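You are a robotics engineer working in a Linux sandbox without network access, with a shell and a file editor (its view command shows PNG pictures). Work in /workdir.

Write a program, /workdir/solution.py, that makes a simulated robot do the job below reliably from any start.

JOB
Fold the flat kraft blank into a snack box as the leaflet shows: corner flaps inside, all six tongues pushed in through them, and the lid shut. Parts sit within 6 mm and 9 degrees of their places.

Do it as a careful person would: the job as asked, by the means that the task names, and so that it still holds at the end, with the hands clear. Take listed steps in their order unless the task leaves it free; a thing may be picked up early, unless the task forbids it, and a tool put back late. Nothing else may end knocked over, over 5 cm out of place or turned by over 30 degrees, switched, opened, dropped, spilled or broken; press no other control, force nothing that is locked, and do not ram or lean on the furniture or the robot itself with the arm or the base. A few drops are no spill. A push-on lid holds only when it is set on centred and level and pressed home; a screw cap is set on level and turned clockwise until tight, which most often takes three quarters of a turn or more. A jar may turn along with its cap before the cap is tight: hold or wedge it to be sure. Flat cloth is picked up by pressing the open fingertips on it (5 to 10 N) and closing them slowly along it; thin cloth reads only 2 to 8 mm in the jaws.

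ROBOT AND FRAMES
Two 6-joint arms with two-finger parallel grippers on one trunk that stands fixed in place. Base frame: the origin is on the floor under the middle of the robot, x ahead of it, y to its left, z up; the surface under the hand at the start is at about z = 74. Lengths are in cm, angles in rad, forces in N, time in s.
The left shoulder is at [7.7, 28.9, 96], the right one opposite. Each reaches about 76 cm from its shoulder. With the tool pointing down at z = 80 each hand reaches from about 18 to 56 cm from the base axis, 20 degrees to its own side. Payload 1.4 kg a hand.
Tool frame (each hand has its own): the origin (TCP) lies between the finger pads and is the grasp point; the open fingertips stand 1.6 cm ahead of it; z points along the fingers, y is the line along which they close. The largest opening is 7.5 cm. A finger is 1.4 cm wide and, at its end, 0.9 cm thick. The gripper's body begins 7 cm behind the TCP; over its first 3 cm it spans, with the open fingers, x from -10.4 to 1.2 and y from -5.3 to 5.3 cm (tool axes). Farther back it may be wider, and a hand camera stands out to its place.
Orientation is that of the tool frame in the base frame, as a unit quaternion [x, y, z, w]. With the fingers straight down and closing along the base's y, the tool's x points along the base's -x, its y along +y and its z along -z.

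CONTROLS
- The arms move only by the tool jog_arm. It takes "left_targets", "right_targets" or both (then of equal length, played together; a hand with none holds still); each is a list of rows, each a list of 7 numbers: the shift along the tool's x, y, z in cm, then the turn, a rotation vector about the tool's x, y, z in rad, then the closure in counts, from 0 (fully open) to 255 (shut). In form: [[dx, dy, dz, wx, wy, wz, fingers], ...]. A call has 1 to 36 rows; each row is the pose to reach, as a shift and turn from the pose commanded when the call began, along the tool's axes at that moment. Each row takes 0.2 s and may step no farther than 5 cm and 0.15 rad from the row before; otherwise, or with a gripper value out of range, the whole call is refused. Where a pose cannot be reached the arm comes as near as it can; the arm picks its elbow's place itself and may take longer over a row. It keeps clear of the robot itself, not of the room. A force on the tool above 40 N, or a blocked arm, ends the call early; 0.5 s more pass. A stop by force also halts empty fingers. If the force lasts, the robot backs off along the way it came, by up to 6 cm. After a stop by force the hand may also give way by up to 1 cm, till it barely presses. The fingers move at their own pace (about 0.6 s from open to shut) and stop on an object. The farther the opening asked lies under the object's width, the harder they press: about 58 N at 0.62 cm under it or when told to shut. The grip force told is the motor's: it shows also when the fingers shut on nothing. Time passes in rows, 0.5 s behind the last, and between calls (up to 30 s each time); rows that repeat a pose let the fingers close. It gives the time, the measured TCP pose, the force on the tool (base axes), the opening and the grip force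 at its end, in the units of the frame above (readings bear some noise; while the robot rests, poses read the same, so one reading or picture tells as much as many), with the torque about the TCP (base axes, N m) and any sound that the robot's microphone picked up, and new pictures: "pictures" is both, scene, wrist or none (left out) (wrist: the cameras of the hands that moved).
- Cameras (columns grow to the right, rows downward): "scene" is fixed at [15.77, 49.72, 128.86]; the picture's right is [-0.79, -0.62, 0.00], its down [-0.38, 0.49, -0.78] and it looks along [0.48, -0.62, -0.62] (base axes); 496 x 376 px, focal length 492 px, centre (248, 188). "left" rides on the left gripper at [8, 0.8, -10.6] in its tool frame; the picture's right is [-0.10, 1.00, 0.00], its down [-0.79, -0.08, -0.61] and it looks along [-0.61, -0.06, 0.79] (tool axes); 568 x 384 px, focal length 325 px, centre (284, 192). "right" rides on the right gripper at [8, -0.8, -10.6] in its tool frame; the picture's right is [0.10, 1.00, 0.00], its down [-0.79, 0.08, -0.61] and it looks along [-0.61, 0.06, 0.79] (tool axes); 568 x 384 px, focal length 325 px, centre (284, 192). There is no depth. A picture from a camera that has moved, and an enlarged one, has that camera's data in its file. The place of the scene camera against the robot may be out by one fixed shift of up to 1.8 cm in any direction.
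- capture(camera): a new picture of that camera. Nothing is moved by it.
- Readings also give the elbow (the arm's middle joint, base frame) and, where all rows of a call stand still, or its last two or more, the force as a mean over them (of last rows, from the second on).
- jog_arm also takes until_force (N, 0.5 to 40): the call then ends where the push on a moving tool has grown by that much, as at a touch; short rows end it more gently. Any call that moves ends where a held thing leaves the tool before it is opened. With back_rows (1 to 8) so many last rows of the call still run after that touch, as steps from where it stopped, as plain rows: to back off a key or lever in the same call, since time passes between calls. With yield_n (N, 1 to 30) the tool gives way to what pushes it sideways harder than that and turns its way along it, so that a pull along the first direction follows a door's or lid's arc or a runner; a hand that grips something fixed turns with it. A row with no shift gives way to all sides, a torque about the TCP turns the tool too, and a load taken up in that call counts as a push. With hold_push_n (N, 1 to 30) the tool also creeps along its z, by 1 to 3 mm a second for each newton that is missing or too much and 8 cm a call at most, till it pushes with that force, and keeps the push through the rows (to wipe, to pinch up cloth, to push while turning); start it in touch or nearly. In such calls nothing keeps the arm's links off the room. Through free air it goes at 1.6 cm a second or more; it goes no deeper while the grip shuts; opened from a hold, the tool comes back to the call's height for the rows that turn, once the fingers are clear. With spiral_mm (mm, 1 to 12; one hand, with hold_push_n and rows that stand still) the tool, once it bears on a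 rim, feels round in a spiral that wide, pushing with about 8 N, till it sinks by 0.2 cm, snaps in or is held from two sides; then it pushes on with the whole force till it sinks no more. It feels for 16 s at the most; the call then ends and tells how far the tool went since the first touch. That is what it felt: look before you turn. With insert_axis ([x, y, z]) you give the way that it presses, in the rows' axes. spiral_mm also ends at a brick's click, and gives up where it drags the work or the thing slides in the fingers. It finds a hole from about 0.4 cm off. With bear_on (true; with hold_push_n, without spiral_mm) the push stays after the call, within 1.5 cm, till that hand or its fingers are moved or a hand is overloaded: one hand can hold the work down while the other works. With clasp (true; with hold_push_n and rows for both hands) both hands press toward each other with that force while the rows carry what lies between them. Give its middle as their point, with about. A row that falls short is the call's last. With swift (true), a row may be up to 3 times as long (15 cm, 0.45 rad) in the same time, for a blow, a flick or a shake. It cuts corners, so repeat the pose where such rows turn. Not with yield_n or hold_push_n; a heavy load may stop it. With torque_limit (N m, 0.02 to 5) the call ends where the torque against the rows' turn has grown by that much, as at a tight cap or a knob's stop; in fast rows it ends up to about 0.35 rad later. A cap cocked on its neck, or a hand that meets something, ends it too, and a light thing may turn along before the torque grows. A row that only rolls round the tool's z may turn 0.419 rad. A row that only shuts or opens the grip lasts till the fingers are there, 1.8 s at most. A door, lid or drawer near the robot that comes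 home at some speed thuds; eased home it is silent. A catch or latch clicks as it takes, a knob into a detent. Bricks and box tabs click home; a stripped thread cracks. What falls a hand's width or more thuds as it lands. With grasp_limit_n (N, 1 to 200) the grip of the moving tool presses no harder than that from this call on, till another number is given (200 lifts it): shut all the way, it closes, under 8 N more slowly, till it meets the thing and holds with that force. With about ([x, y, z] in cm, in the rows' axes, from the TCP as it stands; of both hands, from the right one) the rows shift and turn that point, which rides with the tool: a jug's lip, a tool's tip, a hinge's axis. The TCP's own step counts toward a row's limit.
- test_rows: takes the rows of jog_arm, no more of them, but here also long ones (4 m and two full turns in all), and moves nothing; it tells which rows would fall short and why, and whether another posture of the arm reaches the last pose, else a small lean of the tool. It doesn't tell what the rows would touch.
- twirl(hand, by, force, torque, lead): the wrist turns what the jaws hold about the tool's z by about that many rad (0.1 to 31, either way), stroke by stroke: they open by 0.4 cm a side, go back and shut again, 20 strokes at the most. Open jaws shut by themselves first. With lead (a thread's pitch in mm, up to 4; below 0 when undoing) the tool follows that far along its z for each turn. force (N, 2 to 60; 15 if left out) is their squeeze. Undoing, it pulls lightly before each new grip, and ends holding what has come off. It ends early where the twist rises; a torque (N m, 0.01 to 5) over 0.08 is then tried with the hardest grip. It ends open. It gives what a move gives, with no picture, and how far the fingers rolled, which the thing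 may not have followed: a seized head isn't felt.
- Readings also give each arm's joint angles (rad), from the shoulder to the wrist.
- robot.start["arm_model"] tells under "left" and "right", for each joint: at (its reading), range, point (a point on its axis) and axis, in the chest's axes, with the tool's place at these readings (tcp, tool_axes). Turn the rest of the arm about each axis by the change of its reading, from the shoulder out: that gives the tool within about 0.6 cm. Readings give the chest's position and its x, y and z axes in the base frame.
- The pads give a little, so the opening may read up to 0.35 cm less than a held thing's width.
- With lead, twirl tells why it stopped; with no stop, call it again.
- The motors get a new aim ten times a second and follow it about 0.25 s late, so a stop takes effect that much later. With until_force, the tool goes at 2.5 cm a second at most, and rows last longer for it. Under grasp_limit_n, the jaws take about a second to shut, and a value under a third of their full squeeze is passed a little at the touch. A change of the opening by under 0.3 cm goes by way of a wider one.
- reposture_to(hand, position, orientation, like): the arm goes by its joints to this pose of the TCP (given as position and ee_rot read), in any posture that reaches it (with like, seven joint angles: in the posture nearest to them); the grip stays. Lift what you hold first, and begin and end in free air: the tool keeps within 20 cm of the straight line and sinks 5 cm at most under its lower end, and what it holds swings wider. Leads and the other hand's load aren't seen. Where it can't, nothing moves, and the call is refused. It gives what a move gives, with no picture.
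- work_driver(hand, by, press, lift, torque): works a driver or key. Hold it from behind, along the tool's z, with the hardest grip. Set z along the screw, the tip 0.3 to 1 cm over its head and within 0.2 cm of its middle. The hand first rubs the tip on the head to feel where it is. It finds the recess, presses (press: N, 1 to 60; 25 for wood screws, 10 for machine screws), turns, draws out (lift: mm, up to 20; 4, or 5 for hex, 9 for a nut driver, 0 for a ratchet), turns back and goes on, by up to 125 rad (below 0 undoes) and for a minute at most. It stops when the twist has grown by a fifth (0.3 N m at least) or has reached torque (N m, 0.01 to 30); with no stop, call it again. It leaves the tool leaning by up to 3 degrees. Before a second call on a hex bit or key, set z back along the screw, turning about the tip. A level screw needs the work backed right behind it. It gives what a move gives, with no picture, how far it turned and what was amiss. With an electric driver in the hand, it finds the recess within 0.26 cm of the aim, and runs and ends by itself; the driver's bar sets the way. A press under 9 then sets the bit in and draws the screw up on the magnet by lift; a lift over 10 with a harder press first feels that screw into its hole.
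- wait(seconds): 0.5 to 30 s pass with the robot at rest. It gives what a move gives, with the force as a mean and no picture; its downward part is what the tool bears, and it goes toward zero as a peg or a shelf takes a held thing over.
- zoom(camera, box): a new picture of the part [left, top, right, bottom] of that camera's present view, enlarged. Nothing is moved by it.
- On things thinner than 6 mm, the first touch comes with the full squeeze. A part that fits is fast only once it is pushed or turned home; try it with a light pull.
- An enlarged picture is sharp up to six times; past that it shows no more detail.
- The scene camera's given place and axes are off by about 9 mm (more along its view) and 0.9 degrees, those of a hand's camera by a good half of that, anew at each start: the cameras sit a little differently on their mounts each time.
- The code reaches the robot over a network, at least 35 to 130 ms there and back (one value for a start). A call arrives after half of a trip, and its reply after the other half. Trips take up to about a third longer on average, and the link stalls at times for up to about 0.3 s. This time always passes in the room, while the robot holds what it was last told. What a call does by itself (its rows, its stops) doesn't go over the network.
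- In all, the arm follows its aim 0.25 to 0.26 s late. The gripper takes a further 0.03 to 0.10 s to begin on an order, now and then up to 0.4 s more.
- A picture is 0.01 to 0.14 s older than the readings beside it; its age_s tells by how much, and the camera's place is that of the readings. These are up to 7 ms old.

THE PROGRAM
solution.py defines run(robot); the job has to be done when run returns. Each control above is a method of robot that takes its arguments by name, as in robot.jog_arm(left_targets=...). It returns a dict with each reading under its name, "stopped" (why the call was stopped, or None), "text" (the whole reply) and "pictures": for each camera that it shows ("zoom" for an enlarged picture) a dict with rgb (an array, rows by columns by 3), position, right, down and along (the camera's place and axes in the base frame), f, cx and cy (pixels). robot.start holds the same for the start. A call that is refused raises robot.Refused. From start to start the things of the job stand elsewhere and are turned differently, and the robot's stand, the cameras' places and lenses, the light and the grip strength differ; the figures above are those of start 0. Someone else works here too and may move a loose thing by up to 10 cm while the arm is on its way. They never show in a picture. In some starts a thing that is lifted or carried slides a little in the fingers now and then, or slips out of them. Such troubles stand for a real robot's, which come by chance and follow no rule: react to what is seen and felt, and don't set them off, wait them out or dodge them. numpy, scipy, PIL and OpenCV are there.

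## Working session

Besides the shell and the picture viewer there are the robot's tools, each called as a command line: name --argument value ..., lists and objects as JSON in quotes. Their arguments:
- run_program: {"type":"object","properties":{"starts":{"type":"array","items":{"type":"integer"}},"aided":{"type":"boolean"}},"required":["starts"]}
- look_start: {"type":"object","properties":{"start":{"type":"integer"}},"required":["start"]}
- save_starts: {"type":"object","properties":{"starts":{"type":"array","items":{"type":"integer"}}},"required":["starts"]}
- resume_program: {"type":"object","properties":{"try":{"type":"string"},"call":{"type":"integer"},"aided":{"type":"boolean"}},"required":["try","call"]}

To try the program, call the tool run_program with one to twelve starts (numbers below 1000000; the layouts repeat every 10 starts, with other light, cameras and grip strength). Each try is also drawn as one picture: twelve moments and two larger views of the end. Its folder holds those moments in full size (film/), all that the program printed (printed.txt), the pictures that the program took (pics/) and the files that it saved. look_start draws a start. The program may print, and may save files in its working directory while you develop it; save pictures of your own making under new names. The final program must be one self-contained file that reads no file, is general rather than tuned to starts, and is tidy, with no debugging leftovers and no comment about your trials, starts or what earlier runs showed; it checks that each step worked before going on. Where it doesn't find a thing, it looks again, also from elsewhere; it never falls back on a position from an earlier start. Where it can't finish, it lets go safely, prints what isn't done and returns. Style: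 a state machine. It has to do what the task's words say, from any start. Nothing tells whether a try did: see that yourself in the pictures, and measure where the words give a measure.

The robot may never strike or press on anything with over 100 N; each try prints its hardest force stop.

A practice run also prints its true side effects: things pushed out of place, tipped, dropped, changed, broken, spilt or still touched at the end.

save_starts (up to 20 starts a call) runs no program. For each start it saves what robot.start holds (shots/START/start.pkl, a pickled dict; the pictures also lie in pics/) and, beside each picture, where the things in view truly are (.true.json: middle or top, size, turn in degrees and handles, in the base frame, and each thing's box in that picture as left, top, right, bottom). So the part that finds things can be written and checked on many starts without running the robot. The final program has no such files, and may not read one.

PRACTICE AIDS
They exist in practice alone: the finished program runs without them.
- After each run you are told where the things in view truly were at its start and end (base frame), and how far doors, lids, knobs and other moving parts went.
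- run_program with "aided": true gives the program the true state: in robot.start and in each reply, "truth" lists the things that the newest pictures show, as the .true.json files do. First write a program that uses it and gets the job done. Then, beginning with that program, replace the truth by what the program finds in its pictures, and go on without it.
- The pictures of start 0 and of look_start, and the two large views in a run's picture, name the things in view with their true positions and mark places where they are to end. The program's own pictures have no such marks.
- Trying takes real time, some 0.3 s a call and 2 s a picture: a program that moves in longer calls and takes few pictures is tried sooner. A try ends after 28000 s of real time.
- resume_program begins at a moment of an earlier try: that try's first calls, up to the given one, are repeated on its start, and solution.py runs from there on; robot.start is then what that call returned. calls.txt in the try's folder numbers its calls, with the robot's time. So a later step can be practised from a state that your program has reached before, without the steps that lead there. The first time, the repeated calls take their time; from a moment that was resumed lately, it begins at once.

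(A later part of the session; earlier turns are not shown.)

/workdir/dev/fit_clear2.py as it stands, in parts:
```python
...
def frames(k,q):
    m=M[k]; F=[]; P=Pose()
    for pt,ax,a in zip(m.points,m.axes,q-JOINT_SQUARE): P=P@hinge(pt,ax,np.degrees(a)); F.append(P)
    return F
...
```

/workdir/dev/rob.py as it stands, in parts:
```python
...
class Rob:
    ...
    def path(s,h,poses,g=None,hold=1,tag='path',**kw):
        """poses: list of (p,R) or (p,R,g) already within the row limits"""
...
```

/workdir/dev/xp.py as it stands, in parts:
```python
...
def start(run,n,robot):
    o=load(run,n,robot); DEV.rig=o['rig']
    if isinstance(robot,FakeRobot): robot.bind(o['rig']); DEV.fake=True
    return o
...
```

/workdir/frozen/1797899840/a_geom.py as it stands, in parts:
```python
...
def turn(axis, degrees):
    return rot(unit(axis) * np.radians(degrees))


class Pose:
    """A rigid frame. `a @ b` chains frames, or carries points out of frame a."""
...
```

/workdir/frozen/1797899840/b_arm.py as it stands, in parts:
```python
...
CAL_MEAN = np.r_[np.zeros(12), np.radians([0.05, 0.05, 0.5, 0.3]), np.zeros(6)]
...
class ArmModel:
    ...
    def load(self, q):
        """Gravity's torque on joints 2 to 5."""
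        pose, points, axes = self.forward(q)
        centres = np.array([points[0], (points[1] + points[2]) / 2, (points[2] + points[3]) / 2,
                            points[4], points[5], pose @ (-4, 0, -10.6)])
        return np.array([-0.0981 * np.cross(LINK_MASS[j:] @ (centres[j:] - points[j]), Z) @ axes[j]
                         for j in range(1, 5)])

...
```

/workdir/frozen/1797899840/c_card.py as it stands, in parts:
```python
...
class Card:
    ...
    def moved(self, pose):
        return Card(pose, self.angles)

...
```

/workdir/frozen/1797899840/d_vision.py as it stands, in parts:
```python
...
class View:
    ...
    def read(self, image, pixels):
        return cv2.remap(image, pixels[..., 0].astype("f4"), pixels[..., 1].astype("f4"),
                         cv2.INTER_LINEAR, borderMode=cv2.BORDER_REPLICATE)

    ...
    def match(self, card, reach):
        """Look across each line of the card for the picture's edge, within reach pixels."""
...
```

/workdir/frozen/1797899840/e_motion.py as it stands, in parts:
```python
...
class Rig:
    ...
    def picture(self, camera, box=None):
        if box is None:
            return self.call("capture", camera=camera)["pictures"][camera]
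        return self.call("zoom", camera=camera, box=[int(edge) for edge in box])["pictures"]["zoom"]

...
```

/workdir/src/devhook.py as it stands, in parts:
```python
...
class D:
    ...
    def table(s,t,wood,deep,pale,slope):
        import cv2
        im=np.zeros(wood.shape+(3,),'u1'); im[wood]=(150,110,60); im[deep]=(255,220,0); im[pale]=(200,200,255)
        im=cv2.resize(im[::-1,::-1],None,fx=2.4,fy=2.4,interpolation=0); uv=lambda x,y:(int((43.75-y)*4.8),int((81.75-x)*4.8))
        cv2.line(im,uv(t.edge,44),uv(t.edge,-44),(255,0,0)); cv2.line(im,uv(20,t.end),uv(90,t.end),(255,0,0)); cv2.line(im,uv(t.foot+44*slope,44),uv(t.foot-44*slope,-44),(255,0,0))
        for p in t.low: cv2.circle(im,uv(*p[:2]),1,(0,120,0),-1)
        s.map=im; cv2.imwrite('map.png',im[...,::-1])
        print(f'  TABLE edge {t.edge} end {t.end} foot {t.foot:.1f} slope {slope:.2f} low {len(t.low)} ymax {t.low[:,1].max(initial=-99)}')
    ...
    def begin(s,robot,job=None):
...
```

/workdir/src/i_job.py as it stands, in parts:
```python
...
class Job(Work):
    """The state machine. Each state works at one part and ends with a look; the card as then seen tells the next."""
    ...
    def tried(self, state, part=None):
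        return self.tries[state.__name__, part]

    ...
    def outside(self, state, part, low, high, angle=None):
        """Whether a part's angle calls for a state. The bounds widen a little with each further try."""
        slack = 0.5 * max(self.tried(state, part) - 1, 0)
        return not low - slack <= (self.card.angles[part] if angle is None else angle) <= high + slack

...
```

```bash
cd /workdir; cat > /tmp/sk.py <<'E'
import glob,pickle,sys,re
sys.path.insert(0,'src'); sys.path.insert(0,'dev')
import i_job
for d in sorted(glob.glob('runs/07[89]_*')+glob.glob('runs/082_*')):
    L=open(d+'/log.txt').read().split('\n')
    out=[];on=False
    for l in L:
        if 'shut_lid' in l: on=True
        m=re.match(r'\s+SEEN (\d+)',l)
        if on and m and len(out)<2:
            c,_,t=pickle.load(open(f'{d}/seen_{m[1]}.pkl','rb'))
            out.append(' '.join(f"{k}={c.angles[k]:.0f}({t.get(k,0):.0f})" for k in ('lid','lip','skirtL','skirtR')))
    print(d[5:],' | '.join(out).replace('skirt','sk'))
E
python3 /tmp/sk.py; sed -n '/^STATE 88[0-9]/,$p' runs/082_start88/log.txt | cut -c1-400 | head -12
```

```text
078_start50 lid=90(91) lip=82(84) skL=90(90) skR=89(90) | lid=92(91) lip=84(83) skL=90(90) skR=89(90)
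078_start51 lid=90(91) lip=82(84) skL=90(91) skR=90(90) | lid=92(91) lip=84(84) skL=90(91) skR=90(90)
078_start52 lid=90(91) lip=84(84) skL=83(82) skR=90(90) | lid=92(91) lip=84(83) skL=82(82) skR=90(90)
078_start53 lid=90(91) lip=81(84) skL=80(84) skR=90(90) | lid=92(91) lip=84(83) skL=83(84) skR=90(90)
078_start54 lid=90(91) lip=82(84) skL=90(90) skR=90(90) | lid=91(91) lip=84(83) skL=90(90) skR=90(90)
078_start55 lid=90(91) lip=82(83) skL=84(83) skR=90(88) | lid=94(91) lip=84(83) skL=84(83) skR=89(88)
078_start56 lid=90(91) lip=82(84) skL=90(91) skR=90(90) | lid=94(91) lip=84(83) skL=90(91) skR=90(90)
078_start57 lid=90(91) lip=83(84) skL=90(91) skR=90(90) | lid=91(91) lip=84(83) skL=90(91) skR=90(90)
078_start58 lid=90(91) lip=84(84) skL=82(82) skR=90(90) | lid=91(91) lip=84(83) skL=83(82) skR=90(90)
078_start59 lid=90(91) lip=84(84) skL=83(84) skR=90(90) | lid=92(91) lip=84(83) skL=83(84) skR=90(90)
079_start60 lid=90(91) lip=82(84) skL=88(91) skR=90(90) | lid=91(91) lip=84(83) skL=90(91) skR=90(90)
079_start61 lid=90(91) lip=84(84) skL=90(90) skR=90(91) | lid=92(91) lip=84(83) skL=90(90) skR=90(91)
079_start62 lid=90(91) lip=81(84) skL=90(89) skR=90(89) | lid=92(91) lip=84(84) skL=90(89) skR=88(89)
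079_start63 lid=90(91) lip=83(84) skL=90(91) skR=89(90) | lid=92(91) lip=84(83) skL=90(91) skR=90(90)
079_start64 lid=90(91) lip=84(84) skL=90(91) skR=90(91) | lid=92(91) lip=84(84) skL=90(91) skR=90(90)
079_start65 lid=90(91) lip=83(84) skL=89(91) skR=90(90) | lid=92(91) lip=84(83) skL=90(91) skR=90(90)
079_start66 lid=90(91) lip=83(84) skL=86(90) skR=90(90) | lid=91(91) lip=84(84) skL=89(90) skR=90(90)
079_start67 lid=90(91) lip=82(84) skL=90(91) skR=90(90) | lid=93(91) lip=84(83) skL=90(91) skR=89(90)
079_start68 lid=90(91) lip=85(84) skL=87(86) skR=90(91) | lid=93(91) lip=84(83) skL=88(86) skR=90(90)
079_start69 lid=90(91) lip=83(84) skL=90(91) skR=90(90) | lid=92(91) lip=84(83) skL=90(91) skR=90(90)
082_start80 lid=90(91) lip=84(84) skL=84(84) skR=90(91) | lid=92(91) lip=83(83) skL=84(84) skR=90(91)
082_start81 lid=90(91) lip=83(84) skL=90(90) skR=90(90) | lid=91(91) lip=89(83) skL=90(90) skR=90(90)
082_start82 lid=90(91) lip=83(84) skL=90(91) skR=90(90) | lid=91(91) lip=82(83) skL=90(91) skR=89(90)
082_start83 lid=90(91) lip=81(84) skL=90(91) skR=90(90) | lid=91(91) lip=83(84) skL=90(91) skR=90(90)
082_start84 lid=90(91) lip=83(84) skL=89(91) skR=90(90) | lid=91(91) lip=84(83) skL=90(91) skR=90(90)
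082_start85 lid=90(91) lip=85(84) skL=90(90) skR=90(90) | lid=91(91) lip=84(84) skL=90(90) skR=90(90)
082_start86 lid=90(91) lip=81(84) skL=90(90) skR=90(90) | lid=93(91) lip=83(83) skL=90(90) skR=90(90)
082_start87 lid=90(92) lip=82(84) skL=87(84) skR=90(91) | lid=92(92) lip=83(83) skL=86(84) skR=90(90)
082_start88 lid=90(91) lip=85(84) skL=82(84) skR=90(90) | lid=91(91) lip=83(83) skL=83(84) skR=90(90)
082_start89 lid=90(91) lip=82(84) skL=84(84) skR=90(90) | lid=92(91) lip=84(83) skL=83(84) skR=90(90)
STATE 881 press_rim skirtL t=1186 cpu=91
   choose L (-89, 57, -9) 1.8/0.6
   LAG left [-0.15  0.05 -0.48] 1120 [ 0.28  1.22  0.66  1.03  1.   -1.  ]
   REST left [-0.14  0.05 -0.48]
  NOTE 891 None ['left hand out of reach, approached as far as the arm can: row 2 (row 2: the arm would meet the other arm; short by 0.5 cm and 0.017 rad)']
TROUBLE 891 a move ended early: time_s: 1665.0 left_position: [55.96, 8.83, 80.16] left_ee_rot: [0.598, 0.743, -0.22, 0.206] left_force: [8.7, -0.9, 0.0] left_moment: [-0.06, 0.04, -0.1] left_opening: 0.0 left_gr < press_rim press play
press rim skirtL: a move ended early: time_s: 1665.0
left_position: [55.96, 8.83, 80.16]
left_ee_rot: [0.598, 0.743, -0.22, 0.206]
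left_force: [8.7, -0.9, 0.0]
left_moment: [-0.06, 0.04, -0.1]
left_opening: 0.0
```

```bash
cd /workdir; for d in runs/082_start8*; do echo "$d $(grep -E '^\s+drag' $d/log.txt | tr -s ' ' | tr '\n' ';') $(grep -c TROUBLE $d/log.txt)"; done; cat dev/dry3.py; cat /tmp/d3/run.sh /tmp/d3/some.sh; cat /tmp/d3/jobs.txt | tr '\n' ';'; nproc
```

```text
runs/082_start80  drag right wallL 19 True -10.2; 0
runs/082_start81  drag right wallL 19 True -10.5; 0
runs/082_start82  drag right wallL 19 True -10.5; 0
runs/082_start83  drag right wallL 13 True -7.1; drag right wallL 19 True -10.5; 0
runs/082_start84  drag right wallL 19 True -10.4; 0
runs/082_start85  drag right wallL 19 True -9.7; 0
runs/082_start86  drag right wallL 19 True -10.5; 0
runs/082_start87  drag right front 11 True -4.5; drag right wallL 19 True -10.2; 0
runs/082_start88  drag right wallL 17 True -8.1; drag right wallL 19 True -10.6; 2
runs/082_start89  drag right wallL 13 True -7.5; drag right wallL 19 True -10.6; 0
"""Dry-run the state machine on a made-up layout.  usage: dry3.py CX CY DX DY ANGLE CAL [statements]"""
import sys,os; sys.path.insert(0,'/workdir/dev'); os.makedirs('/tmp/dry',exist_ok=True); os.chdir('/tmp/dry')
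from xp import *
cx,cy,dx,dy,ang=map(float,sys.argv[1:6]); k=int(sys.argv[6]); robot=FakeRobot()
def snap1(run):
    ns=sorted(int(f.split('_')[-1][:-4]) for f in glob.glob(f'/workdir/runs/{run}/snap_*.pkl')); return pickle.load(open(f'/workdir/runs/{run}/snap_{ns[2]}.pkl','rb'))
w=snap1(f'079_start6{k}'); robot.bind(w.rig); w.rig.robot=robot; DEV.rig=w.rig; DEV.fake=True
table=snap1('079_start67').table; s=vec(cx-43.5,cy+30,0)
table.edge+=s[0]; table.end+=s[1]; table.low=table.low+s; table.things=table.things+s
w.table=table; w.things=table.things; w.bent=[]
w.card=w.seen=Card(Pose((cx+dx,cy+dy,TABLE+0.03),turn(Z,ang)),AS_CUT); DEV.verbose=False; DEV.shot=lambda *a:None
exec('\n'.join(sys.argv[7:]))
print('LAYOUT',*sys.argv[1:7],'goal',w.folding_place().p,w.lid_place().p)
try: print('RESULT',w.run())
except StopIteration: print('RESULT stopped')
print('rows',robot.rows)
if DEV.shots: sheet(DEV.shots,3)
export OMP_NUM_THREADS=1 OPENBLAS_NUM_THREADS=1
cd /workdir; python3 dev/dry3.py $@ > "/tmp/d3/out_$(echo $@ | tr ' ' '_').txt" 2>&1
export OMP_NUM_THREADS=1 OPENBLAS_NUM_THREADS=1
cd /workdir; python3 dev/dry3.py $@ "DEV.stop=lambda w,s,p: s!='place'; DEV.verbose=True" 2>&1 | grep -v "Warn\|ret\b\|edge\|risen\|begun\|rows\|RESULT" | tr -s ' ' | tr '\n' '|'; echo
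43.5 -20 7.2 25.3 1 6;43.5 -25 0.5 22.8 -8 2;43.5 -30 0.4 20.8 44 1;43.5 -35 2.1 23.1 42 6;48.5 -20 8.1 25.6 -9 6;48.5 -25 6.1 20.9 5 4;48.5 -30 2.4 25.8 -39 3;48.5 -35 7.8 21.9 35 6;53.5 -20 4.4 20.6 18 7;53.5 -25 2.5 23.1 -26 0;53.5 -30 1.6 25.3 -16 1;53.5 -35 3.5 23.2 26 1;43.5 -20 2.1 22.4 26 5;43.5 -25 4.6 21.9 -43 5;43.5 -30 8.4 21.0 31 4;43.5 -35 8.6 22.9 39 3;48.5 -20 5.0 21.9 21 1;48.5 -25 6.2 23.3 -25 6;48.5 -30 5.8 21.1 17 8;48.5 -35 3.4 25.3 -27 6;53.5 -20 2.0 25.3 -10 0;53.5 -25 3.1 26.1 44 7;53.5 -30 3.6 25.4 -31 3;53.5 -35 4.2 22.9 4 7;43.5 -20 4.3 26.3 -16 4;43.5 -25 0.0 23.0 11 4;43.5 -30 8.4 26.0 -15 3;43.5 -35 1.7 25.4 -30 9;48.5 -20 3.6 20.9 32 8;48.5 -25 1.3 23.7 -21 8;48.5 -30 4.4 23.8 -35 9;48.5 -35 2.5 23.2 -39 8;53.5 -20 0.0 21.7 -14 2;53.5 -25 4.4 23.4 -4 9;53.5 -30 3.3 25.7 -14 0;53.5 -35 2.0 24.1 21 7;2
```

```bash
cd /workdir; cat src/e_motion.py | sed -n 1,195p; cat dev/devkit.py | sed -n 1,45p
```

```text
from d_vision import *  # DEV

# ---------------------------------------------------------------- moving

SHUT, OPEN, WIDEST = 0.0, 7.5, 7.5
FRICTION = vec(2, 5.5, 3.5, 4.5, 3.5, 3.3) / 1000  # How far each joint trails its command, in rad.
STIFFNESS = vec(80, 80, 80, 10, 10, 10) * 100  # Of each joint, in N cm a rad.
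LEVERS = vec(40, 35, 30, 22, 18, 9)  # About how far the hand moves with each joint, in cm a rad.
LONGEST_ROW = vec(4.7, 0.143)  # In cm and in rad.
MOST_LEAD = vec(8, 0.12)  # An arm that trails its command by much more, in cm or in rad at a joint, counts as blocked.


class Trouble(Exception):
    """A step did not go as planned."""


class Hand:
    """One arm: its model, what it was last told and what it last read."""

    def __init__(self, name, reply):
        self.name, self.model = name, ArmModel(1 if name == "left" else -1)
        self.read(reply)
        self.halt(self.reading)
        self.gap, self.checks = OPEN, 1000

    def read(self, reply):
        self.reading = Pose(reply[self.name + "_position"],
                            Rotation.from_quat(reply[self.name + "_ee_rot"]).as_matrix())
        q = np.delete(vec(*reply[self.name + "_joint angles"]), 2)
        pose, points, axes = self.model.forward(q)
        tcp = pose.backed(TIP).p
        slopes = np.cross(axes, tcp - points).T
        self.q = q + slopes.T @ np.linalg.solve(slopes @ slopes.T + 100 * np.eye(3), self.reading.p - tcp)
        self.opening, self.force = reply[self.name + "_opening"], vec(*reply[self.name + "_force"])  # DEV

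    def halt(self, sent):
        """Give up the present goal and take up from where the hand is. The robot holds the pose `sent`."""
        self.sent, self.goal, self.trim, self.checks = sent, self.q, np.zeros(6), 0
        self.push = self.pushing = np.zeros(3)

    def check(self):
        """After a stop, the pose that the robot holds is known only roughly. Each arrival in free air tells more."""
        self.checks = 1 if np.linalg.norm(self.pose.p - self.target.p) > 1 else self.checks + 1
        self.sent = self.sent.toward(self.model.forward(self.q + self.trim)[0].backed(TIP), 1 / self.checks)

    @property
    def pose(self):
        return self.model.true_pose(self.q)

    @property
    def target(self):
        return self.model.true_pose(self.goal)

    def joints_for(self, pose):
        q = self.model.joints_for(pose)
        if q is None:
            raise Trouble(f"the {self.name} hand cannot reach {pose.p.round(1)}")
        return q

    def row(self, q, gap):
        """Take the next aim, led by what friction holds back. Gives the TCP's pose and the closure."""
        moving = np.clip(np.abs(q - self.goal) / FRICTION, 0, 1)
        self.trim = self.trim + moving * (np.sign(q - self.goal) * FRICTION - self.trim)
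        self.goal, self.gap = q, gap
        self.pushing = self.pushing + np.clip(self.push - self.pushing, -1.5, 1.5)
        levers = self.levers(q)
        lead = levers @ self.pushing / STIFFNESS
        lead = lead / max(1, *(np.linalg.norm(lead @ levers), np.abs(lead).max()) / MOST_LEAD)
        return self.model.forward(q + self.trim + lead)[0].backed(TIP), int(round(255 * (1 - gap / WIDEST)))

    def targets(self, aims):
        """The rows of one call, from the TCP's poses and closures."""
        shifts = [(self.sent.inv() @ pose, closure) for pose, closure in aims]
        return [[*map(float, shift.p), *map(float, rotvec(shift.R)), closure] for shift, closure in shifts]

    def levers(self, q):
        pose, points, axes = self.model.forward(q)
        return np.cross(axes, pose.p - points)

    def line(self, poses, step=1.0, gap=None):
        """Joint angles and openings along straight lines through the poses."""
        track, last = [], self.target
        for pose in poses:
            shift, angle = last.gap(pose)
            count = max(1, int(np.ceil(max(shift / step, angle / min(0.11, 0.1 * step)))))
            track += [self.joints_for(last.toward(pose, (k + 1) / count)) for k in range(count)]
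            last = pose
        return [(q, self.gap if gap is None else gap) for q in track]

    def swing(self, joints, gap=None):
        """Joint angles and openings along straight lines in joint space. The opening changes half way."""
        whole, start = [], self.goal
        for end in joints:
            count = 1
            while True:
                track = [start + (end - start) * k / count for k in range(count + 1)]
                poses = [self.model.forward(q)[0] for q in track]
                worst = max(max(shift / 3.2, angle / 0.125) for shift, angle in map(Pose.gap, poses, poses[1:]))
                if worst <= 1:
                    break
                count = max(count + 1, int(count * worst))
            whole, start = whole + track[1:] + [end], end
        return [(q, self.gap if gap is None or 2 * k + 1 < len(whole) else gap) for k, q in enumerate(whole)]


class Rig:
    """The robot with its two hands and three cameras."""

    def __init__(self, robot):
        self.robot = robot
        self.left, self.right = self.hands = Hand("left", robot.start), Hand("right", robot.start)
        for hand in self.hands:
            picture = robot.start["pictures"][hand.name]
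            hand.model.mount = hand.reading.backed(-TIP).inv() @ stated_pose(picture)
            hand.lens = vec(picture["f"], picture["cx"], picture["cy"])

    def other(self, hand):
        return self.right if hand is self.left else self.left

    def call(self, control, **arguments):
        try:
            reply = getattr(self.robot, control)(**arguments)
        except self.robot.Refused as refusal:
            for hand in self.hands:
                hand.halt(hand.sent)
            raise Trouble(f"a call was refused: {refusal}") from refusal
        if "left_position" in reply:
            for hand in self.hands:
                hand.read(reply)
        return reply

    def play(self, tracks, rest=0, **options):
        """Run the hands along their tracks together. A shorter track waits at its end."""
        rows = [[(hand.sent, None) for hand in tracks]]
        for k in range(max(map(len, tracks.values())) + rest):
            steps = [(last, *hand.row(*track[min(k, len(track) - 1)]))
                     for (last, _), (hand, track) in zip(rows[-1], tracks.items())]
            count = 1 + int(np.max([last.gap(pose) / LONGEST_ROW for last, pose, _ in steps]))
            rows += [[(last.toward(pose, (n + 1) / count), closure) for last, pose, closure in steps] for n in range(count)]
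        for first in range(1, len(rows), 36):
            aims = dict(zip(tracks, zip(*rows[first:first + 36])))
            reply = self.call("jog_arm", **{hand.name + "_targets": hand.targets(aims[hand]) for hand in aims}, **options)
            for hand in aims:
                hand.sent = aims[hand][-1][0]
            if reply["stopped"] or "out of reach" in reply["text"]:
                for hand in self.hands if reply["stopped"] else tracks:
                    hand.halt(hand.reading)
                raise Trouble(f"a move ended early: {reply['stopped'] or reply['text']}")

    def move(self, hand, *poses, step=1.0, gap=None, rest=0):
        self.play({hand: hand.line(poses, step, gap)}, rest)

    def grip(self, hand, gap, **options):
        self.play({hand: [(hand.goal, gap)]}, 1, **options)

    def press(self, hand, force):
        """Let a hand that touches something push on it with this force from now on."""
        hand.push = np.array(force, float)
        self.play({hand: [(hand.goal, hand.gap)]}, int(np.abs(hand.push - hand.pushing).max() / 1.5))

    def settle(self, hand, within=0.08, tries=3):
        """Lead the command until the hand has come to its goal."""
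        for _ in range(tries):
            if np.linalg.norm(hand.target.p - hand.pose.p) < within:
                break
            hand.trim = np.clip(hand.trim + 0.9 * (hand.goal - hand.q), -0.03, 0.03)
            self.play({hand: [(hand.goal, hand.gap)]})

    def picture(self, camera, box=None):
        if box is None:
            return self.call("capture", camera=camera)["pictures"][camera]
        return self.call("zoom", camera=camera, box=[int(edge) for edge in box])["pictures"]["zoom"]

    def await_rest(self, hand):
        for _ in range(6):
            before = hand.q
            self.call("wait", seconds=0.5)
            if np.abs(hand.q - before).max() < 0.002:
                break

    def view(self, hand, box=None):
        """What a hand's camera shows, once the arm has come to rest."""
        self.await_rest(hand)
        return View(self.picture(hand.name, box), hand.model.camera(hand.q), None if box is None else 0)

    def scene(self):
        picture = self.picture("scene")
        return View(picture, stated_pose(picture), 1.12)

    def close_up(self, hand, point, radius):
        """An enlarged view of what lies within a radius of a point."""
        seen = hand.model.camera(hand.q).inv() @ point
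        half = radius * hand.lens[0] / seen[2] * vec(1.48, 1)
        middle = np.clip(hand.lens[0] * seen[:2] / seen[2] + hand.lens[1:], half, 2 * hand.lens[1:] - half)
        return self.view(hand, np.r_[middle - half, middle + half])
"""Development helpers: logging proxy, snapshots for resume_program, overlays."""
import sys,os,pickle,glob,time
sys.path.insert(0,'/workdir/src')
import numpy as np, cv2
np.set_printoptions(precision=2,suppress=True,linewidth=220)
TN={'kraft snack box front wall':'front','kraft snack box back wall':'back','kraft snack box lid':'lid','kraft snack box lid lip':'lip'}
for s,n in (('left','L'),('right','R')):
    for a,b in (('wall','wall'),('front corner flap','frontflap'),('back corner flap','backflap'),('lid skirt','skirt'),('lid corner flap','lidflap'),('front tongue','fronttongue'),('back tongue','backtongue'),('lid tongue','lidtongue')):
        TN[f'kraft snack box {s} {a}']=b+n
class Proxy:
    def __init__(s,robot,n=0):
        s.r=robot; s.start=robot.start; s.Refused=robot.Refused; s.n=n; s.truth={}; s.box=None; s.note(robot.start)
    def note(s,r):
        for t in r.get('truth',[]) or []:
            if t['name'] in TN: s.truth[TN[t['name']]]=(t['now'],s.n)
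            elif t['name']=='kraft snack box': s.box=(t,s.n)
    def __getattr__(s,k):
        def f(**kw):
            r=getattr(s.r,k)(**kw); s.n+=1; s.note(r)
            if k not in('capture','zoom','test_rows'):
                ex=[l for l in r['text'].split('\n') if l and not l.startswith(('left_','right_','time_s','chest','left joints','right joints'))]
                if r['stopped'] or ex: print('  NOTE',s.n,r['stopped'],ex)
            return r
        return f
    def __getstate__(s): return {'n':s.n}
    def __setstate__(s,d): s.__dict__.update(d)
    def fresh(s,since):
        return {k:v for k,(v,n) in s.truth.items() if n>=since}
def snap(obj,rig,name=''):
    pickle.dump(obj,open(f'snap_{rig.robot.n}.pkl','wb')); print(f'SNAP {os.path.basename(os.getcwd())} call {rig.robot.n} {name}')
def load(run,n,robot):
    obj=pickle.load(open(f'/workdir/runs/{run}/snap_{n}.pkl','rb'))
    rig=obj['rig'] if isinstance(obj,dict) else obj.rig
    for h in rig.hands:
        if not hasattr(h,'lens'):
            p=pickle.load(open(f"/workdir/shots/{run.split('start')[1]}/start.pkl",'rb'))['pictures'][h.name]; h.lens=np.array([p['f'],p['cx'],p['cy']],float)
        if not hasattr(h,'push'): h.push=h.pushing=np.zeros(3)
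    rig.robot=Proxy(robot,n); return obj
def draw(view,card,scale=1.0):
    from c_card import EDGE_KIND
    im=cv2.resize(view.rgb,None,fx=scale,fy=scale,interpolation=cv2.INTER_CUBIC)
    idx,_,px,_,seen=view.lines(card)
    for i,u,ok in zip(idx,px,view.inside(px,seen,0)):
        u=(u+.5)*scale-.5
        if ok: cv2.circle(im,(int(u[0]*16),int(u[1]*16)),12,[(255,0,0),(0,0,255),(0,160,0)][EDGE_KIND[i]],-1,cv2.LINE_AA,4)
```

```bash
cd /workdir; cat src/f_calib.py; grep -n "class Table" -A62 src/g_plan.py src/d_vision.py | cut -d- -f3- | head -80
```

```text
from e_motion import *  # DEV

# ---------------------------------------------------------------- calibration and the table


class Calibration:
    """Gathers what the hand cameras saw of the still blank, and fits the arm models and the blank's place to it."""

    def __init__(self, hands, card):
        self.hands, self.card, self.sights = hands, card, []

    def count(self, hand):
        return sum(self.hands[k] is hand for k, _, _, _ in self.sights)

    def views(self):
        for _, _, seen, view in self.sights:
            view.pose = self.card.pose @ seen
        return [view for _, _, _, view in self.sights]

    def add_sight(self, hand, view):
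        """Keep a view if it shows the blank and agrees with the others."""
        for reach in (100,) if self.count(hand) < 3 else (0, 60):
            trial = copy(view)
            if reach:
                trial.align(self.card, reach)
            fit = Fit(self.card, [trial], STILL, {}, (1, 1, 1, 3, 3, 3), (14, 10, 7, 5, 3, 3, 2, 2))
            hits, shown = fit.support()
            DEV.note("calib", hand.name, reach, hits, shown, fit.views[0].pose.p - view.pose.p)  # DEV
            if hits >= max(200, 0.75 * shown):
                view.fields = {}
                self.sights.append((self.hands.index(hand), hand.q, self.card.pose.inv() @ fit.views[0].pose, view))
                if self.solve() > 1.3:
                    DEV.note("outlier")  # DEV
                    self.sights.pop()
                    self.solve()
                return

    def solve(self):
        """Gives the misfit that is left, which is about 1 for good sights."""
        size = len(CAL_MEAN)
        for _ in range(3):
            rows = [np.c_[np.diag(1 / np.tile(CAL_SPREAD, 2)), np.zeros((2 * size, 3))],
                    np.c_[np.zeros((3, 2 * size)), np.eye(3) / 100]]
            misses = [(CAL_MEAN - hand.model.cal) / CAL_SPREAD for hand in self.hands] + [np.zeros(3)]
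            for k, q, seen, _ in self.sights:
                model, seen = self.hands[k].model, self.card.pose @ seen
                camera, slopes = model.camera(q), np.zeros((6, 2 * size + 3))
                slopes[:, k * size:(k + 1) * size] = model.camera_slopes(q)
                slopes[:, -3:] = -np.c_[np.eye(6)[:, :2], np.r_[np.cross(Z, seen.p - self.card.pose.p), Z]]
                weigh = np.block([[np.eye(3) / 0.07, -skew(18 * seen.R[:, 2]) / 0.07],
                                  [np.zeros((3, 3)), np.eye(3) / 0.0025]])
                rows.append(weigh @ slopes)
                misses.append(weigh @ np.r_[seen.p - camera.p, rotvec(seen.R @ camera.R.T)])
            change = np.linalg.lstsq(np.vstack(rows), np.concatenate(misses), rcond=None)[0]
            for k, hand in enumerate(self.hands):
                hand.model.cal += change[k * size:(k + 1) * size]
            pose = self.card.pose
            self.card = self.card.moved(Pose(pose.p + (*change[-3:-1], 0), rot(Z * change[-1]) @ pose.R))
        return np.sqrt(np.sum(np.square(misses[3:])) / (6 * len(self.sights) + 1))


def leaning_board(foot, slope=0.0):
    """Points on a board that leans away from the robot. Its foot runs through (foot, 0) at a slope against y."""
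    return np.array([(foot + slope * y + 0.4 * z, y, TABLE + z) for y in range(-30, 46, 2) for z in range(0, 27, 2)])


class Table:
    """The table round the blank, mapped by its colour: its near edge, its left end and what stands on it.

    What is of a deeper colour than the wood is a low thing; what is paler beyond the blank is the leaflet."""

    def __init__(self, card, views):
        xs, ys = np.arange(22, 82, 0.5), np.arange(-44, 44, 0.5)
        cells = np.stack(np.broadcast_arrays(xs[:, None], ys, TABLE), -1)
        hues, shown = [], []
        for view in views:
            pixels, seen = view.project(cells)
            hues.append(-np.diff(view.read(cv2.blur(view.tone, (3, 3)), pixels)))
            shown.append(view.inside(pixels, seen) & (view.read(view.dark.astype("f4"), pixels) < 0.5)
                         & ~card.hides(view.pose.p, cells.reshape(-1, 3) - 0.2 * Z, 0.6).reshape(cells.shape[:2]))
        hues, shown = np.array(hues), np.array(shown)
        near = np.linalg.norm(cells - card.at("back", (0, 6)), axis=-1) < 22
        hues -= np.median(hues[shown & near & np.all(hues > (0.1, 0.14), -1)], 0)

        def mostly(kind):
            cells = ((kind & shown).sum(0) > 0.6 * shown.sum(0)).astype("u1")
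            return cv2.morphologyEx(cells, cv2.MORPH_OPEN, np.ones((3, 3))) > 0

        wood, deep, pale = (mostly(kind) for kind in (np.all(np.abs(hues) < (0.09, 0.15), -1),
                                                      hues[..., 1] > 0.2, hues[..., 1] < -0.15))
        ahead = wood[:, np.abs(ys) < 24]
        self.edge = np.percentile(xs[ahead.argmax(0)[ahead.any(0)]], 20)
        patches = cv2.connectedComponents((wood | (near & ~shown.any(0))).astype("u1"))[1]
        top = patches == np.bincount(patches[near & wood]).argmax()
        rows = top[(xs > self.edge + 1) & (xs < self.edge + 28)]
        self.end = np.percentile(ys[::-1][rows[:, ::-1].argmax(1)], 85)
        beyond = (pale & (xs[:, None] > self.edge + 22))[:, np.abs(ys - self.end + 22) < 14]
        feet = np.c_[ys[np.abs(ys - self.end + 22) < 14], xs[beyond.argmax(0)]][beyond.any(0)]
        slope, self.foot = siegelslopes(feet[:, 1], feet[:, 0]) if len(feet) > 9 else (0, xs[-1])
        self.low = cells[::2, ::2][(deep & (xs[:, None] > self.edge) & (ys < self.end - 30))[::2, ::2]]
        aside = [(x, y, TABLE + 4) for x in self.edge + np.arange(14, 40, 2) for y in self.end + np.arange(5, 22, 2)]
        self.things = np.vstack([self.low + 3.6 * Z, self.low[::3] + 1.5 * Z, leaning_board(self.foot, slope), aside])
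        DEV.table(self, wood, deep, pale, slope)  # DEV
```

```bash
cd /workdir; python3 - <<'E'
import sys; sys.path.insert(0,'dev'); from ed import sub
sub('i','''        for rim, first, later in (("lip", 180, 81), ("skirtL", 86, 82), ("skirtR", 86, 82)):
            first = 180 if DEV.rims else first  # DEV
            if self.card.angles[rim] < (later if self.tried(self.press_rim, rim) else first):
                return self.press_rim, rim
''','''        if not self.tried(self.press_rim, "lip"):
            return self.press_rim, "lip"
        for rim in ("lip", "skirtL", "skirtR"):
            if DEV.rims and not self.tried(self.press_rim, rim): return self.press_rim, rim  # DEV
            if self.outside(self.press_rim, rim, 81, 180):
                return self.press_rim, rim
''')
E
cat > dev/prelude.py <<'E'
"""Dev: first drag the blank to a made-up place, then start afresh (mode 'fresh') or go on with the old belief (mode 'moved')."""
import i_job as J, numpy as np, time
from i_job import *
def prelude(mode,choices,until='set_corner_flap'):
    def run(robot):
        rig=Rig(robot); job=DEV.begin(robot,Job(rig)); rng=np.random.default_rng(int(abs(robot.start['left_position'][0])*1000+time.time())%2**31)
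        home=[h.pose for h in rig.hands]
        def go(job,stop):
            DEV.stop=lambda w,s,p: s==stop
            try: print('RESULT',job.run())
            except StopIteration: pass
        go(job,'place'); job.tries['place',None]=0; first=job.card; p=first.pose
        pick=choices[rng.integers(len(choices))]
        if mode=='fresh': goal=Pose((job.table.edge+12.5+rng.uniform(-1,2),p.p[1],p.p[2]),turn(Z,pick))
        else: goal=Pose(p.p+(pick[0],pick[1],0),turn(Z,pick[2])@p.R)
        print('PRELUDE',mode,pick,goal.p,'from',p.p)
        old=Job.folding_place; Job.folding_place=lambda s:goal; olda=Job.astray; Job.astray=lambda s,g,a,b: olda(s,g,2,5) and s.tried(s.place)<4
        go(job,'set_corner_flap'); Job.folding_place=old; Job.astray=olda
        now=job.card; print('PRELUDE done',now.pose.p,np.degrees(np.arctan2(now.pose.R[1,0],now.pose.R[0,0])),{k:round(v) for k,v in now.angles.items() if abs(v-first.angles[k])>3})
        if mode=='fresh':
            for h,pose in zip(rig.hands,home): job.go(h,pose,OPEN)
            for h in rig.hands: h.model.cal=CAL_MEAN.copy()
            job=Job(rig); job.card=job.seen=now.moved(job.card.pose)
        else:
            job.card=job.seen=now.moved(p); job.tries.clear(); job.tries['find',None]=1
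        print('AFRESH'); go(job,until)
        rig.picture('scene'); c=job.card.pose
        print('PLACED',c.p,np.degrees(np.arctan2(c.R[1,0],c.R[0,0])),'troubles',job.troubles,rig.robot.box[0]['centre'],rig.robot.box[0]['yaw'],job.card.frames['floor'].p)
    J.run=run
E
python3 dev/go.py "import prelude; prelude.prelude('fresh',[-28,-33,-38,-44,-44,48])"; grep -n "CAL_MEAN" src/b_arm.py | head
```

```text
16:CAL_MEAN = np.r_[np.zeros(12), np.radians([0.05, 0.05, 0.5, 0.3]), np.zeros(6)]
31:        self.cal = CAL_MEAN.copy()
```

run_program --starts '[90,91,92,93,94,95,96,97,98,99]' --aided true

```text
start 90: the program ran to its end; ended at 228 s after 125 calls; force stops 0; side effects: none; picture: runs/083_start90/film.png
truly, at the start (base frame, cm): kraft snack box middle [52.2, -5.6, 74.0], turned 25.0 degrees; kraft snack box left lid corner flap middle [33.3, 13.4, 74.3], turned to -0.0 degrees (shut 90.0, open 0.0); kraft snack box left lid tongue middle [34.6, 10.1, 74.4], turned to -0.0 degrees (shut 36.0, open 0.0); kraft snack box left lid skirt middle [36.5, 6.8, 74.3], turned to 12.0 degrees (shut 90.0, open 0.0); kraft snack box left back tongue middle [40.1, -7.0, 75.0], turned to -0.0 degrees (shut 65.0, open 0.0); kraft snack box left front tongue middle [43.4, -14.1, 75.0], turned to -0.0 degrees (shut 65.0, open 0.0); kraft snack box left wall middle [43.3, -9.8, 74.7], turned to 12.0 degrees (shut 90.0, open 0.0); kraft snack box lid lip middle [41.5, 17.3, 74.4], turned to 12.0 degrees (shut 90.0, open 0.0); kraft snack box left front corner flap middle [47.1, -17.5, 74.7], turned to -0.0 degrees (shut 90.0, open 0.0); kraft snack box left back corner flap middle [40.9, -1.5, 74.0], turned to 0.0 degrees (shut 90.0, open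 0.0); kraft snack box lid middle [44.6, 10.6, 74.0], turned to -0.0 degrees (shut 90.0, open 0.0); large gold collar middle [43.5, -30.0, 75.7], turned -90.0 degrees; kraft snack box back wall middle [48.4, 2.4, 74.0], turned to -0.0 degrees (shut 90.0, open 0.0); kraft snack box front wall middle [55.9, -13.6, 74.7], turned to 12.0 degrees (shut 90.0, open 0.0); kraft snack box right lid corner flap middle [49.7, 21.1, 74.3], turned to -0.0 degrees (shut 90.0, open 0.0); kraft snack box right lid tongue middle [51.4, 17.9, 74.4], turned to -0.0 degrees (shut 36.0, open 0.0)
truly, at the end (base frame, cm): kraft snack box middle [45.2, -5.9, 74.1], turned -26.0 degrees; kraft snack box front wall middle [41.4, -13.8, 74.7], turned to 11.9 degrees (shut 90.0, open 0.0); kraft snack box right front corner flap middle [50.1, -17.8, 74.7], turned to 0.5 degrees (shut 90.0, open 0.0); kraft snack box right front tongue middle [53.9, -14.4, 75.0], turned to -0.0 degrees (shut 65.0, open 0.0); kraft snack box right wall middle [54.1, -10.2, 74.7], turned to 12.0 degrees (shut 90.0, open 0.0); kraft snack box left front corner flap middle [32.8, -9.4, 74.7], turned to -0.1 degrees (shut 90.0, open 0.0); kraft snack box left front tongue middle [33.4, -4.5, 76.1], turned to -0.0 degrees (shut 65.0, open 0.0); kraft snack box left wall middle [36.5, -1.7, 75.3], turned to 24.9 degrees (shut 90.0, open 0.0); kraft snack box right back tongue middle [57.3, -7.4, 75.0], turned to -0.0 degrees (shut 65.0, open 0.0); kraft snack box left back tongue middle [36.8, 2.5, 76.1], turned to -0.0 degrees (shut 65.0, open 0.0); kraft snack box back wall middle [49.1, 2.1, 74.1], turned to -0.0 degrees (shut 90.0, open 0.0); kraft snack box right back corner flap middle [56.5, -1.9, 74.1],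 turned to 0.8 degrees (shut 90.0, open 0.0); kraft snack box left back corner flap middle [41.3, 5.4, 74.1], turned to 0.2 degrees (shut 90.0, open 0.0); large gold collar middle [43.5, -30.0, 75.7], turned -90.0 degrees; kraft snack box lid middle [53.1, 10.3, 74.1], turned to 0.8 degrees (shut 90.0, open 0.0); kraft snack box right lid skirt middle [61.1, 6.3, 74.4], turned to 12.0 degrees (shut 90.0, open 0.0)
truly, parts that move: kraft snack box left lid corner flap turns from 90 (shut) to 0 (open) degrees: -0 at the start, -0 to -0 on the way, -0 at the end; kraft snack box left lid tongue turns from 36 (shut) to 0 (open) degrees: -0 at the start, -0 to -0 on the way, -0 at the end; kraft snack box left lid skirt turns from 90 (shut) to 0 (open) degrees: 12 at the start, 12 to 12 on the way, 12 at the end; kraft snack box left back tongue turns from 65 (shut) to 0 (open) degrees: -0 at the start, -0 to -0 on the way, -0 at the end; kraft snack box left front tongue turns from 65 (shut) to 0 (open) degrees: -0 at the start, -0 to -0 on the way, -0 at the end; kraft snack box left wall turns from 90 (shut) to 0 (open) degrees: 12 at the start, 12 to 49.8 on the way, 24.9 at the end; kraft snack box lid lip turns from 90 (shut) to 0 (open) degrees: 12 at the start, 12 to 12.6 on the way, 12.6 at the end; kraft snack box left front corner flap turns from 90 (shut) to 0 (open) degrees: -0 at the start, -0.1 to -0 on the way, -0.1 at the end

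start 91: the program ran to its end; ended at 475 s after 254 calls; force stops 0; side effects: none; picture: runs/083_start91/film.png
truly, at the start (base frame, cm): kraft snack box middle [54.8, -3.7, 74.0], turned 19.0 degrees; kraft snack box left front tongue middle [45.2, -11.2, 75.0], turned to -0.0 degrees (shut 65.0, open 0.0); kraft snack box left front corner flap middle [48.5, -15.0, 74.7], turned to -0.0 degrees (shut 90.0, open 0.0); kraft snack box left lid tongue middle [39.0, 13.8, 74.4], turned to -0.0 degrees (shut 36.0, open 0.0); kraft snack box left lid corner flap middle [38.0, 17.2, 74.3], turned to -0.0 degrees (shut 90.0, open 0.0); kraft snack box left lid skirt middle [40.5, 10.3, 74.3], turned to 12.0 degrees (shut 90.0, open 0.0); kraft snack box left wall middle [45.5, -6.9, 74.7], turned to 12.0 degrees (shut 90.0, open 0.0); kraft snack box left back tongue middle [42.6, -3.8, 75.0], turned to -0.0 degrees (shut 65.0, open 0.0); large gold collar middle [53.5, -25.0, 75.7], turned -90.0 degrees; kraft snack box left back corner flap middle [44.1, 1.6, 74.0], turned to 0.0 degrees (shut 90.0, open 0.0); kraft snack box lid lip middle [46.6, 20.2, 74.4], turned to 12.0 degrees (shut 90.0, open 0.0); kraft snack box lid middle [49.0, 13.3, 74.0], turned to -0.0 degrees (shut 90.0, open 0.0); kraft snack box front wall middle [57.7, -12.0, 74.7], turned to 12.0 degrees (shut 90.0, open 0.0); kraft snack box back wall middle [51.9, 4.7, 74.0], turned to -0.0 degrees (shut 90.0, open 0.0); kraft snack box right lid tongue middle [56.5, 19.8, 74.4], turned to -0.0 degrees (shut 36.0, open 0.0); kraft snack box right lid corner flap middle [55.2, 23.1, 74.3], turned to -0.0 degrees (shut 90.0, open 0.0)
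truly, at the end (base frame, cm): kraft snack box middle [52.4, 6.7, 74.1], turned 90.0 degrees; kraft snack box left back corner flap middle [43.9, -1.8, 74.1], turned to 0.6 degrees (shut 90.0, open 0.0); kraft snack box left back tongue middle [48.5, -4.5, 76.2], turned to -0.0 degrees (shut 65.0, open 0.0); kraft snack box left lid skirt middle [34.5, -2.3, 73.2], turned to 12.0 degrees (shut 90.0, open 0.0); kraft snack box right back corner flap middle [43.9, 15.1, 74.1], turned to 1.0 degrees (shut 90.0, open 0.0); kraft snack box right back tongue middle [48.5, 18.2, 75.1], turned to -0.0 degrees (shut 65.0, open 0.0); kraft snack box left lid tongue middle [30.8, -2.5, 72.6], turned to -0.0 degrees (shut 36.0, open 0.0); kraft snack box right lid skirt middle [34.5, 15.6, 73.3], turned to 13.8 degrees (shut 90.0, open 0.0); kraft snack box back wall middle [43.5, 6.7, 74.1], turned to -1.4 degrees (shut 90.0, open 0.0); kraft snack box left wall middle [52.4, -3.0, 75.4], turned to 25.5 degrees (shut 90.0, open 0.0); kraft snack box right wall middle [52.4, 16.5, 74.7], turned to 11.6 degrees (shut 90.0, open 0.0); kraft snack box lid middle [34.5, 6.7, 72.9], turned to -10.1 degrees (shut 90.0, open 0.0); kraft snack box right lid tongue middle [30.8, 15.9, 72.6], turned to -0.0 degrees (shut 36.0, open 0.0); kraft snack box left lid corner flap middle [27.3, -2.4, 71.8], turned to -0.0 degrees (shut 90.0, open 0.0); kraft snack box left front tongue middle [56.3, -4.5, 76.1], turned to -0.0 degrees (shut 65.0, open 0.0); kraft snack box right lid corner flap middle [27.4, 15.7, 72.4], turned to 17.6 degrees (shut 90.0, open 0.0)
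truly, parts that move: kraft snack box left front tongue turns from 65 (shut) to 0 (open) degrees: -0 at the start, -0 to -0 on the way, -0 at the end; kraft snack box left front corner flap turns from 90 (shut) to 0 (open) degrees: -0 at the start, -0.5 to -0 on the way, -0.5 at the end; kraft snack box left lid tongue turns from 36 (shut) to 0 (open) degrees: -0 at the start, -0 to -0 on the way, -0 at the end; kraft snack box left lid corner flap turns from 90 (shut) to 0 (open) degrees: -0 at the start, -0 to -0 on the way, -0 at the end; kraft snack box left lid skirt turns from 90 (shut) to 0 (open) degrees: 12 at the start, 12 to 12 on the way, 12 at the end; kraft snack box left wall turns from 90 (shut) to 0 (open) degrees: 12 at the start, 12 to 50 on the way, 25.5 at the end; kraft snack box left back tongue turns from 65 (shut) to 0 (open) degrees: -0 at the start, -0 to -0 on the way, -0 at the end; kraft snack box left back corner flap turns from 90 (shut) to 0 (open) degrees: 0 at the start, 0 to 0.6 on the way, 0.6 at the end

start 92: the program ran to its end; ended at 512 s after 281 calls; force stops 0; side effects: none; picture: runs/083_start92/film.png
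truly, at the start (base frame, cm): kraft snack box middle [55.7, -0.2, 74.0], turned 23.0 degrees; kraft snack box left lid tongue middle [38.7, 16.2, 74.4], turned to -0.0 degrees (shut 36.0, open 0.0); kraft snack box left lid skirt middle [40.5, 12.8, 74.3], turned to 12.0 degrees (shut 90.0, open 0.0); kraft snack box left lid corner flap middle [37.5, 19.5, 74.3], turned to -0.0 degrees (shut 90.0, open 0.0); kraft snack box left back corner flap middle [44.6, 4.3, 74.0], turned to 0.0 degrees (shut 90.0, open 0.0); kraft snack box left front tongue middle [46.6, -8.3, 75.0], turned to -0.0 degrees (shut 65.0, open 0.0); kraft snack box left back tongue middle [43.6, -1.1, 75.0], turned to -0.0 degrees (shut 65.0, open 0.0); kraft snack box lid lip middle [45.8, 23.1, 74.4], turned to 12.0 degrees (shut 90.0, open 0.0); kraft snack box lid middle [48.7, 16.3, 74.0], turned to -0.0 degrees (shut 90.0, open 0.0); kraft snack box left wall middle [46.7, -4.1, 74.7], turned to 11.9 degrees (shut 90.0, open 0.0); kraft snack box left front corner flap middle [50.2, -11.9, 74.7], turned to -0.0 degrees (shut 90.0, open 0.0); kraft snack box back wall middle [52.2, 8.0, 74.0], turned to -0.0 degrees (shut 90.0, open 0.0); large gold collar middle [53.5, -25.0, 75.7], turned -90.0 degrees; kraft snack box right lid skirt middle [56.9, 19.8, 74.3], turned to 12.0 degrees (shut 90.0, open 0.0); kraft snack box right lid tongue middle [55.7, 23.4, 74.4], turned to -0.0 degrees (shut 36.0, open 0.0); kraft snack box right lid corner flap middle [54.2, 26.6, 74.3], turned to -0.0 degrees (shut 90.0, open 0.0)
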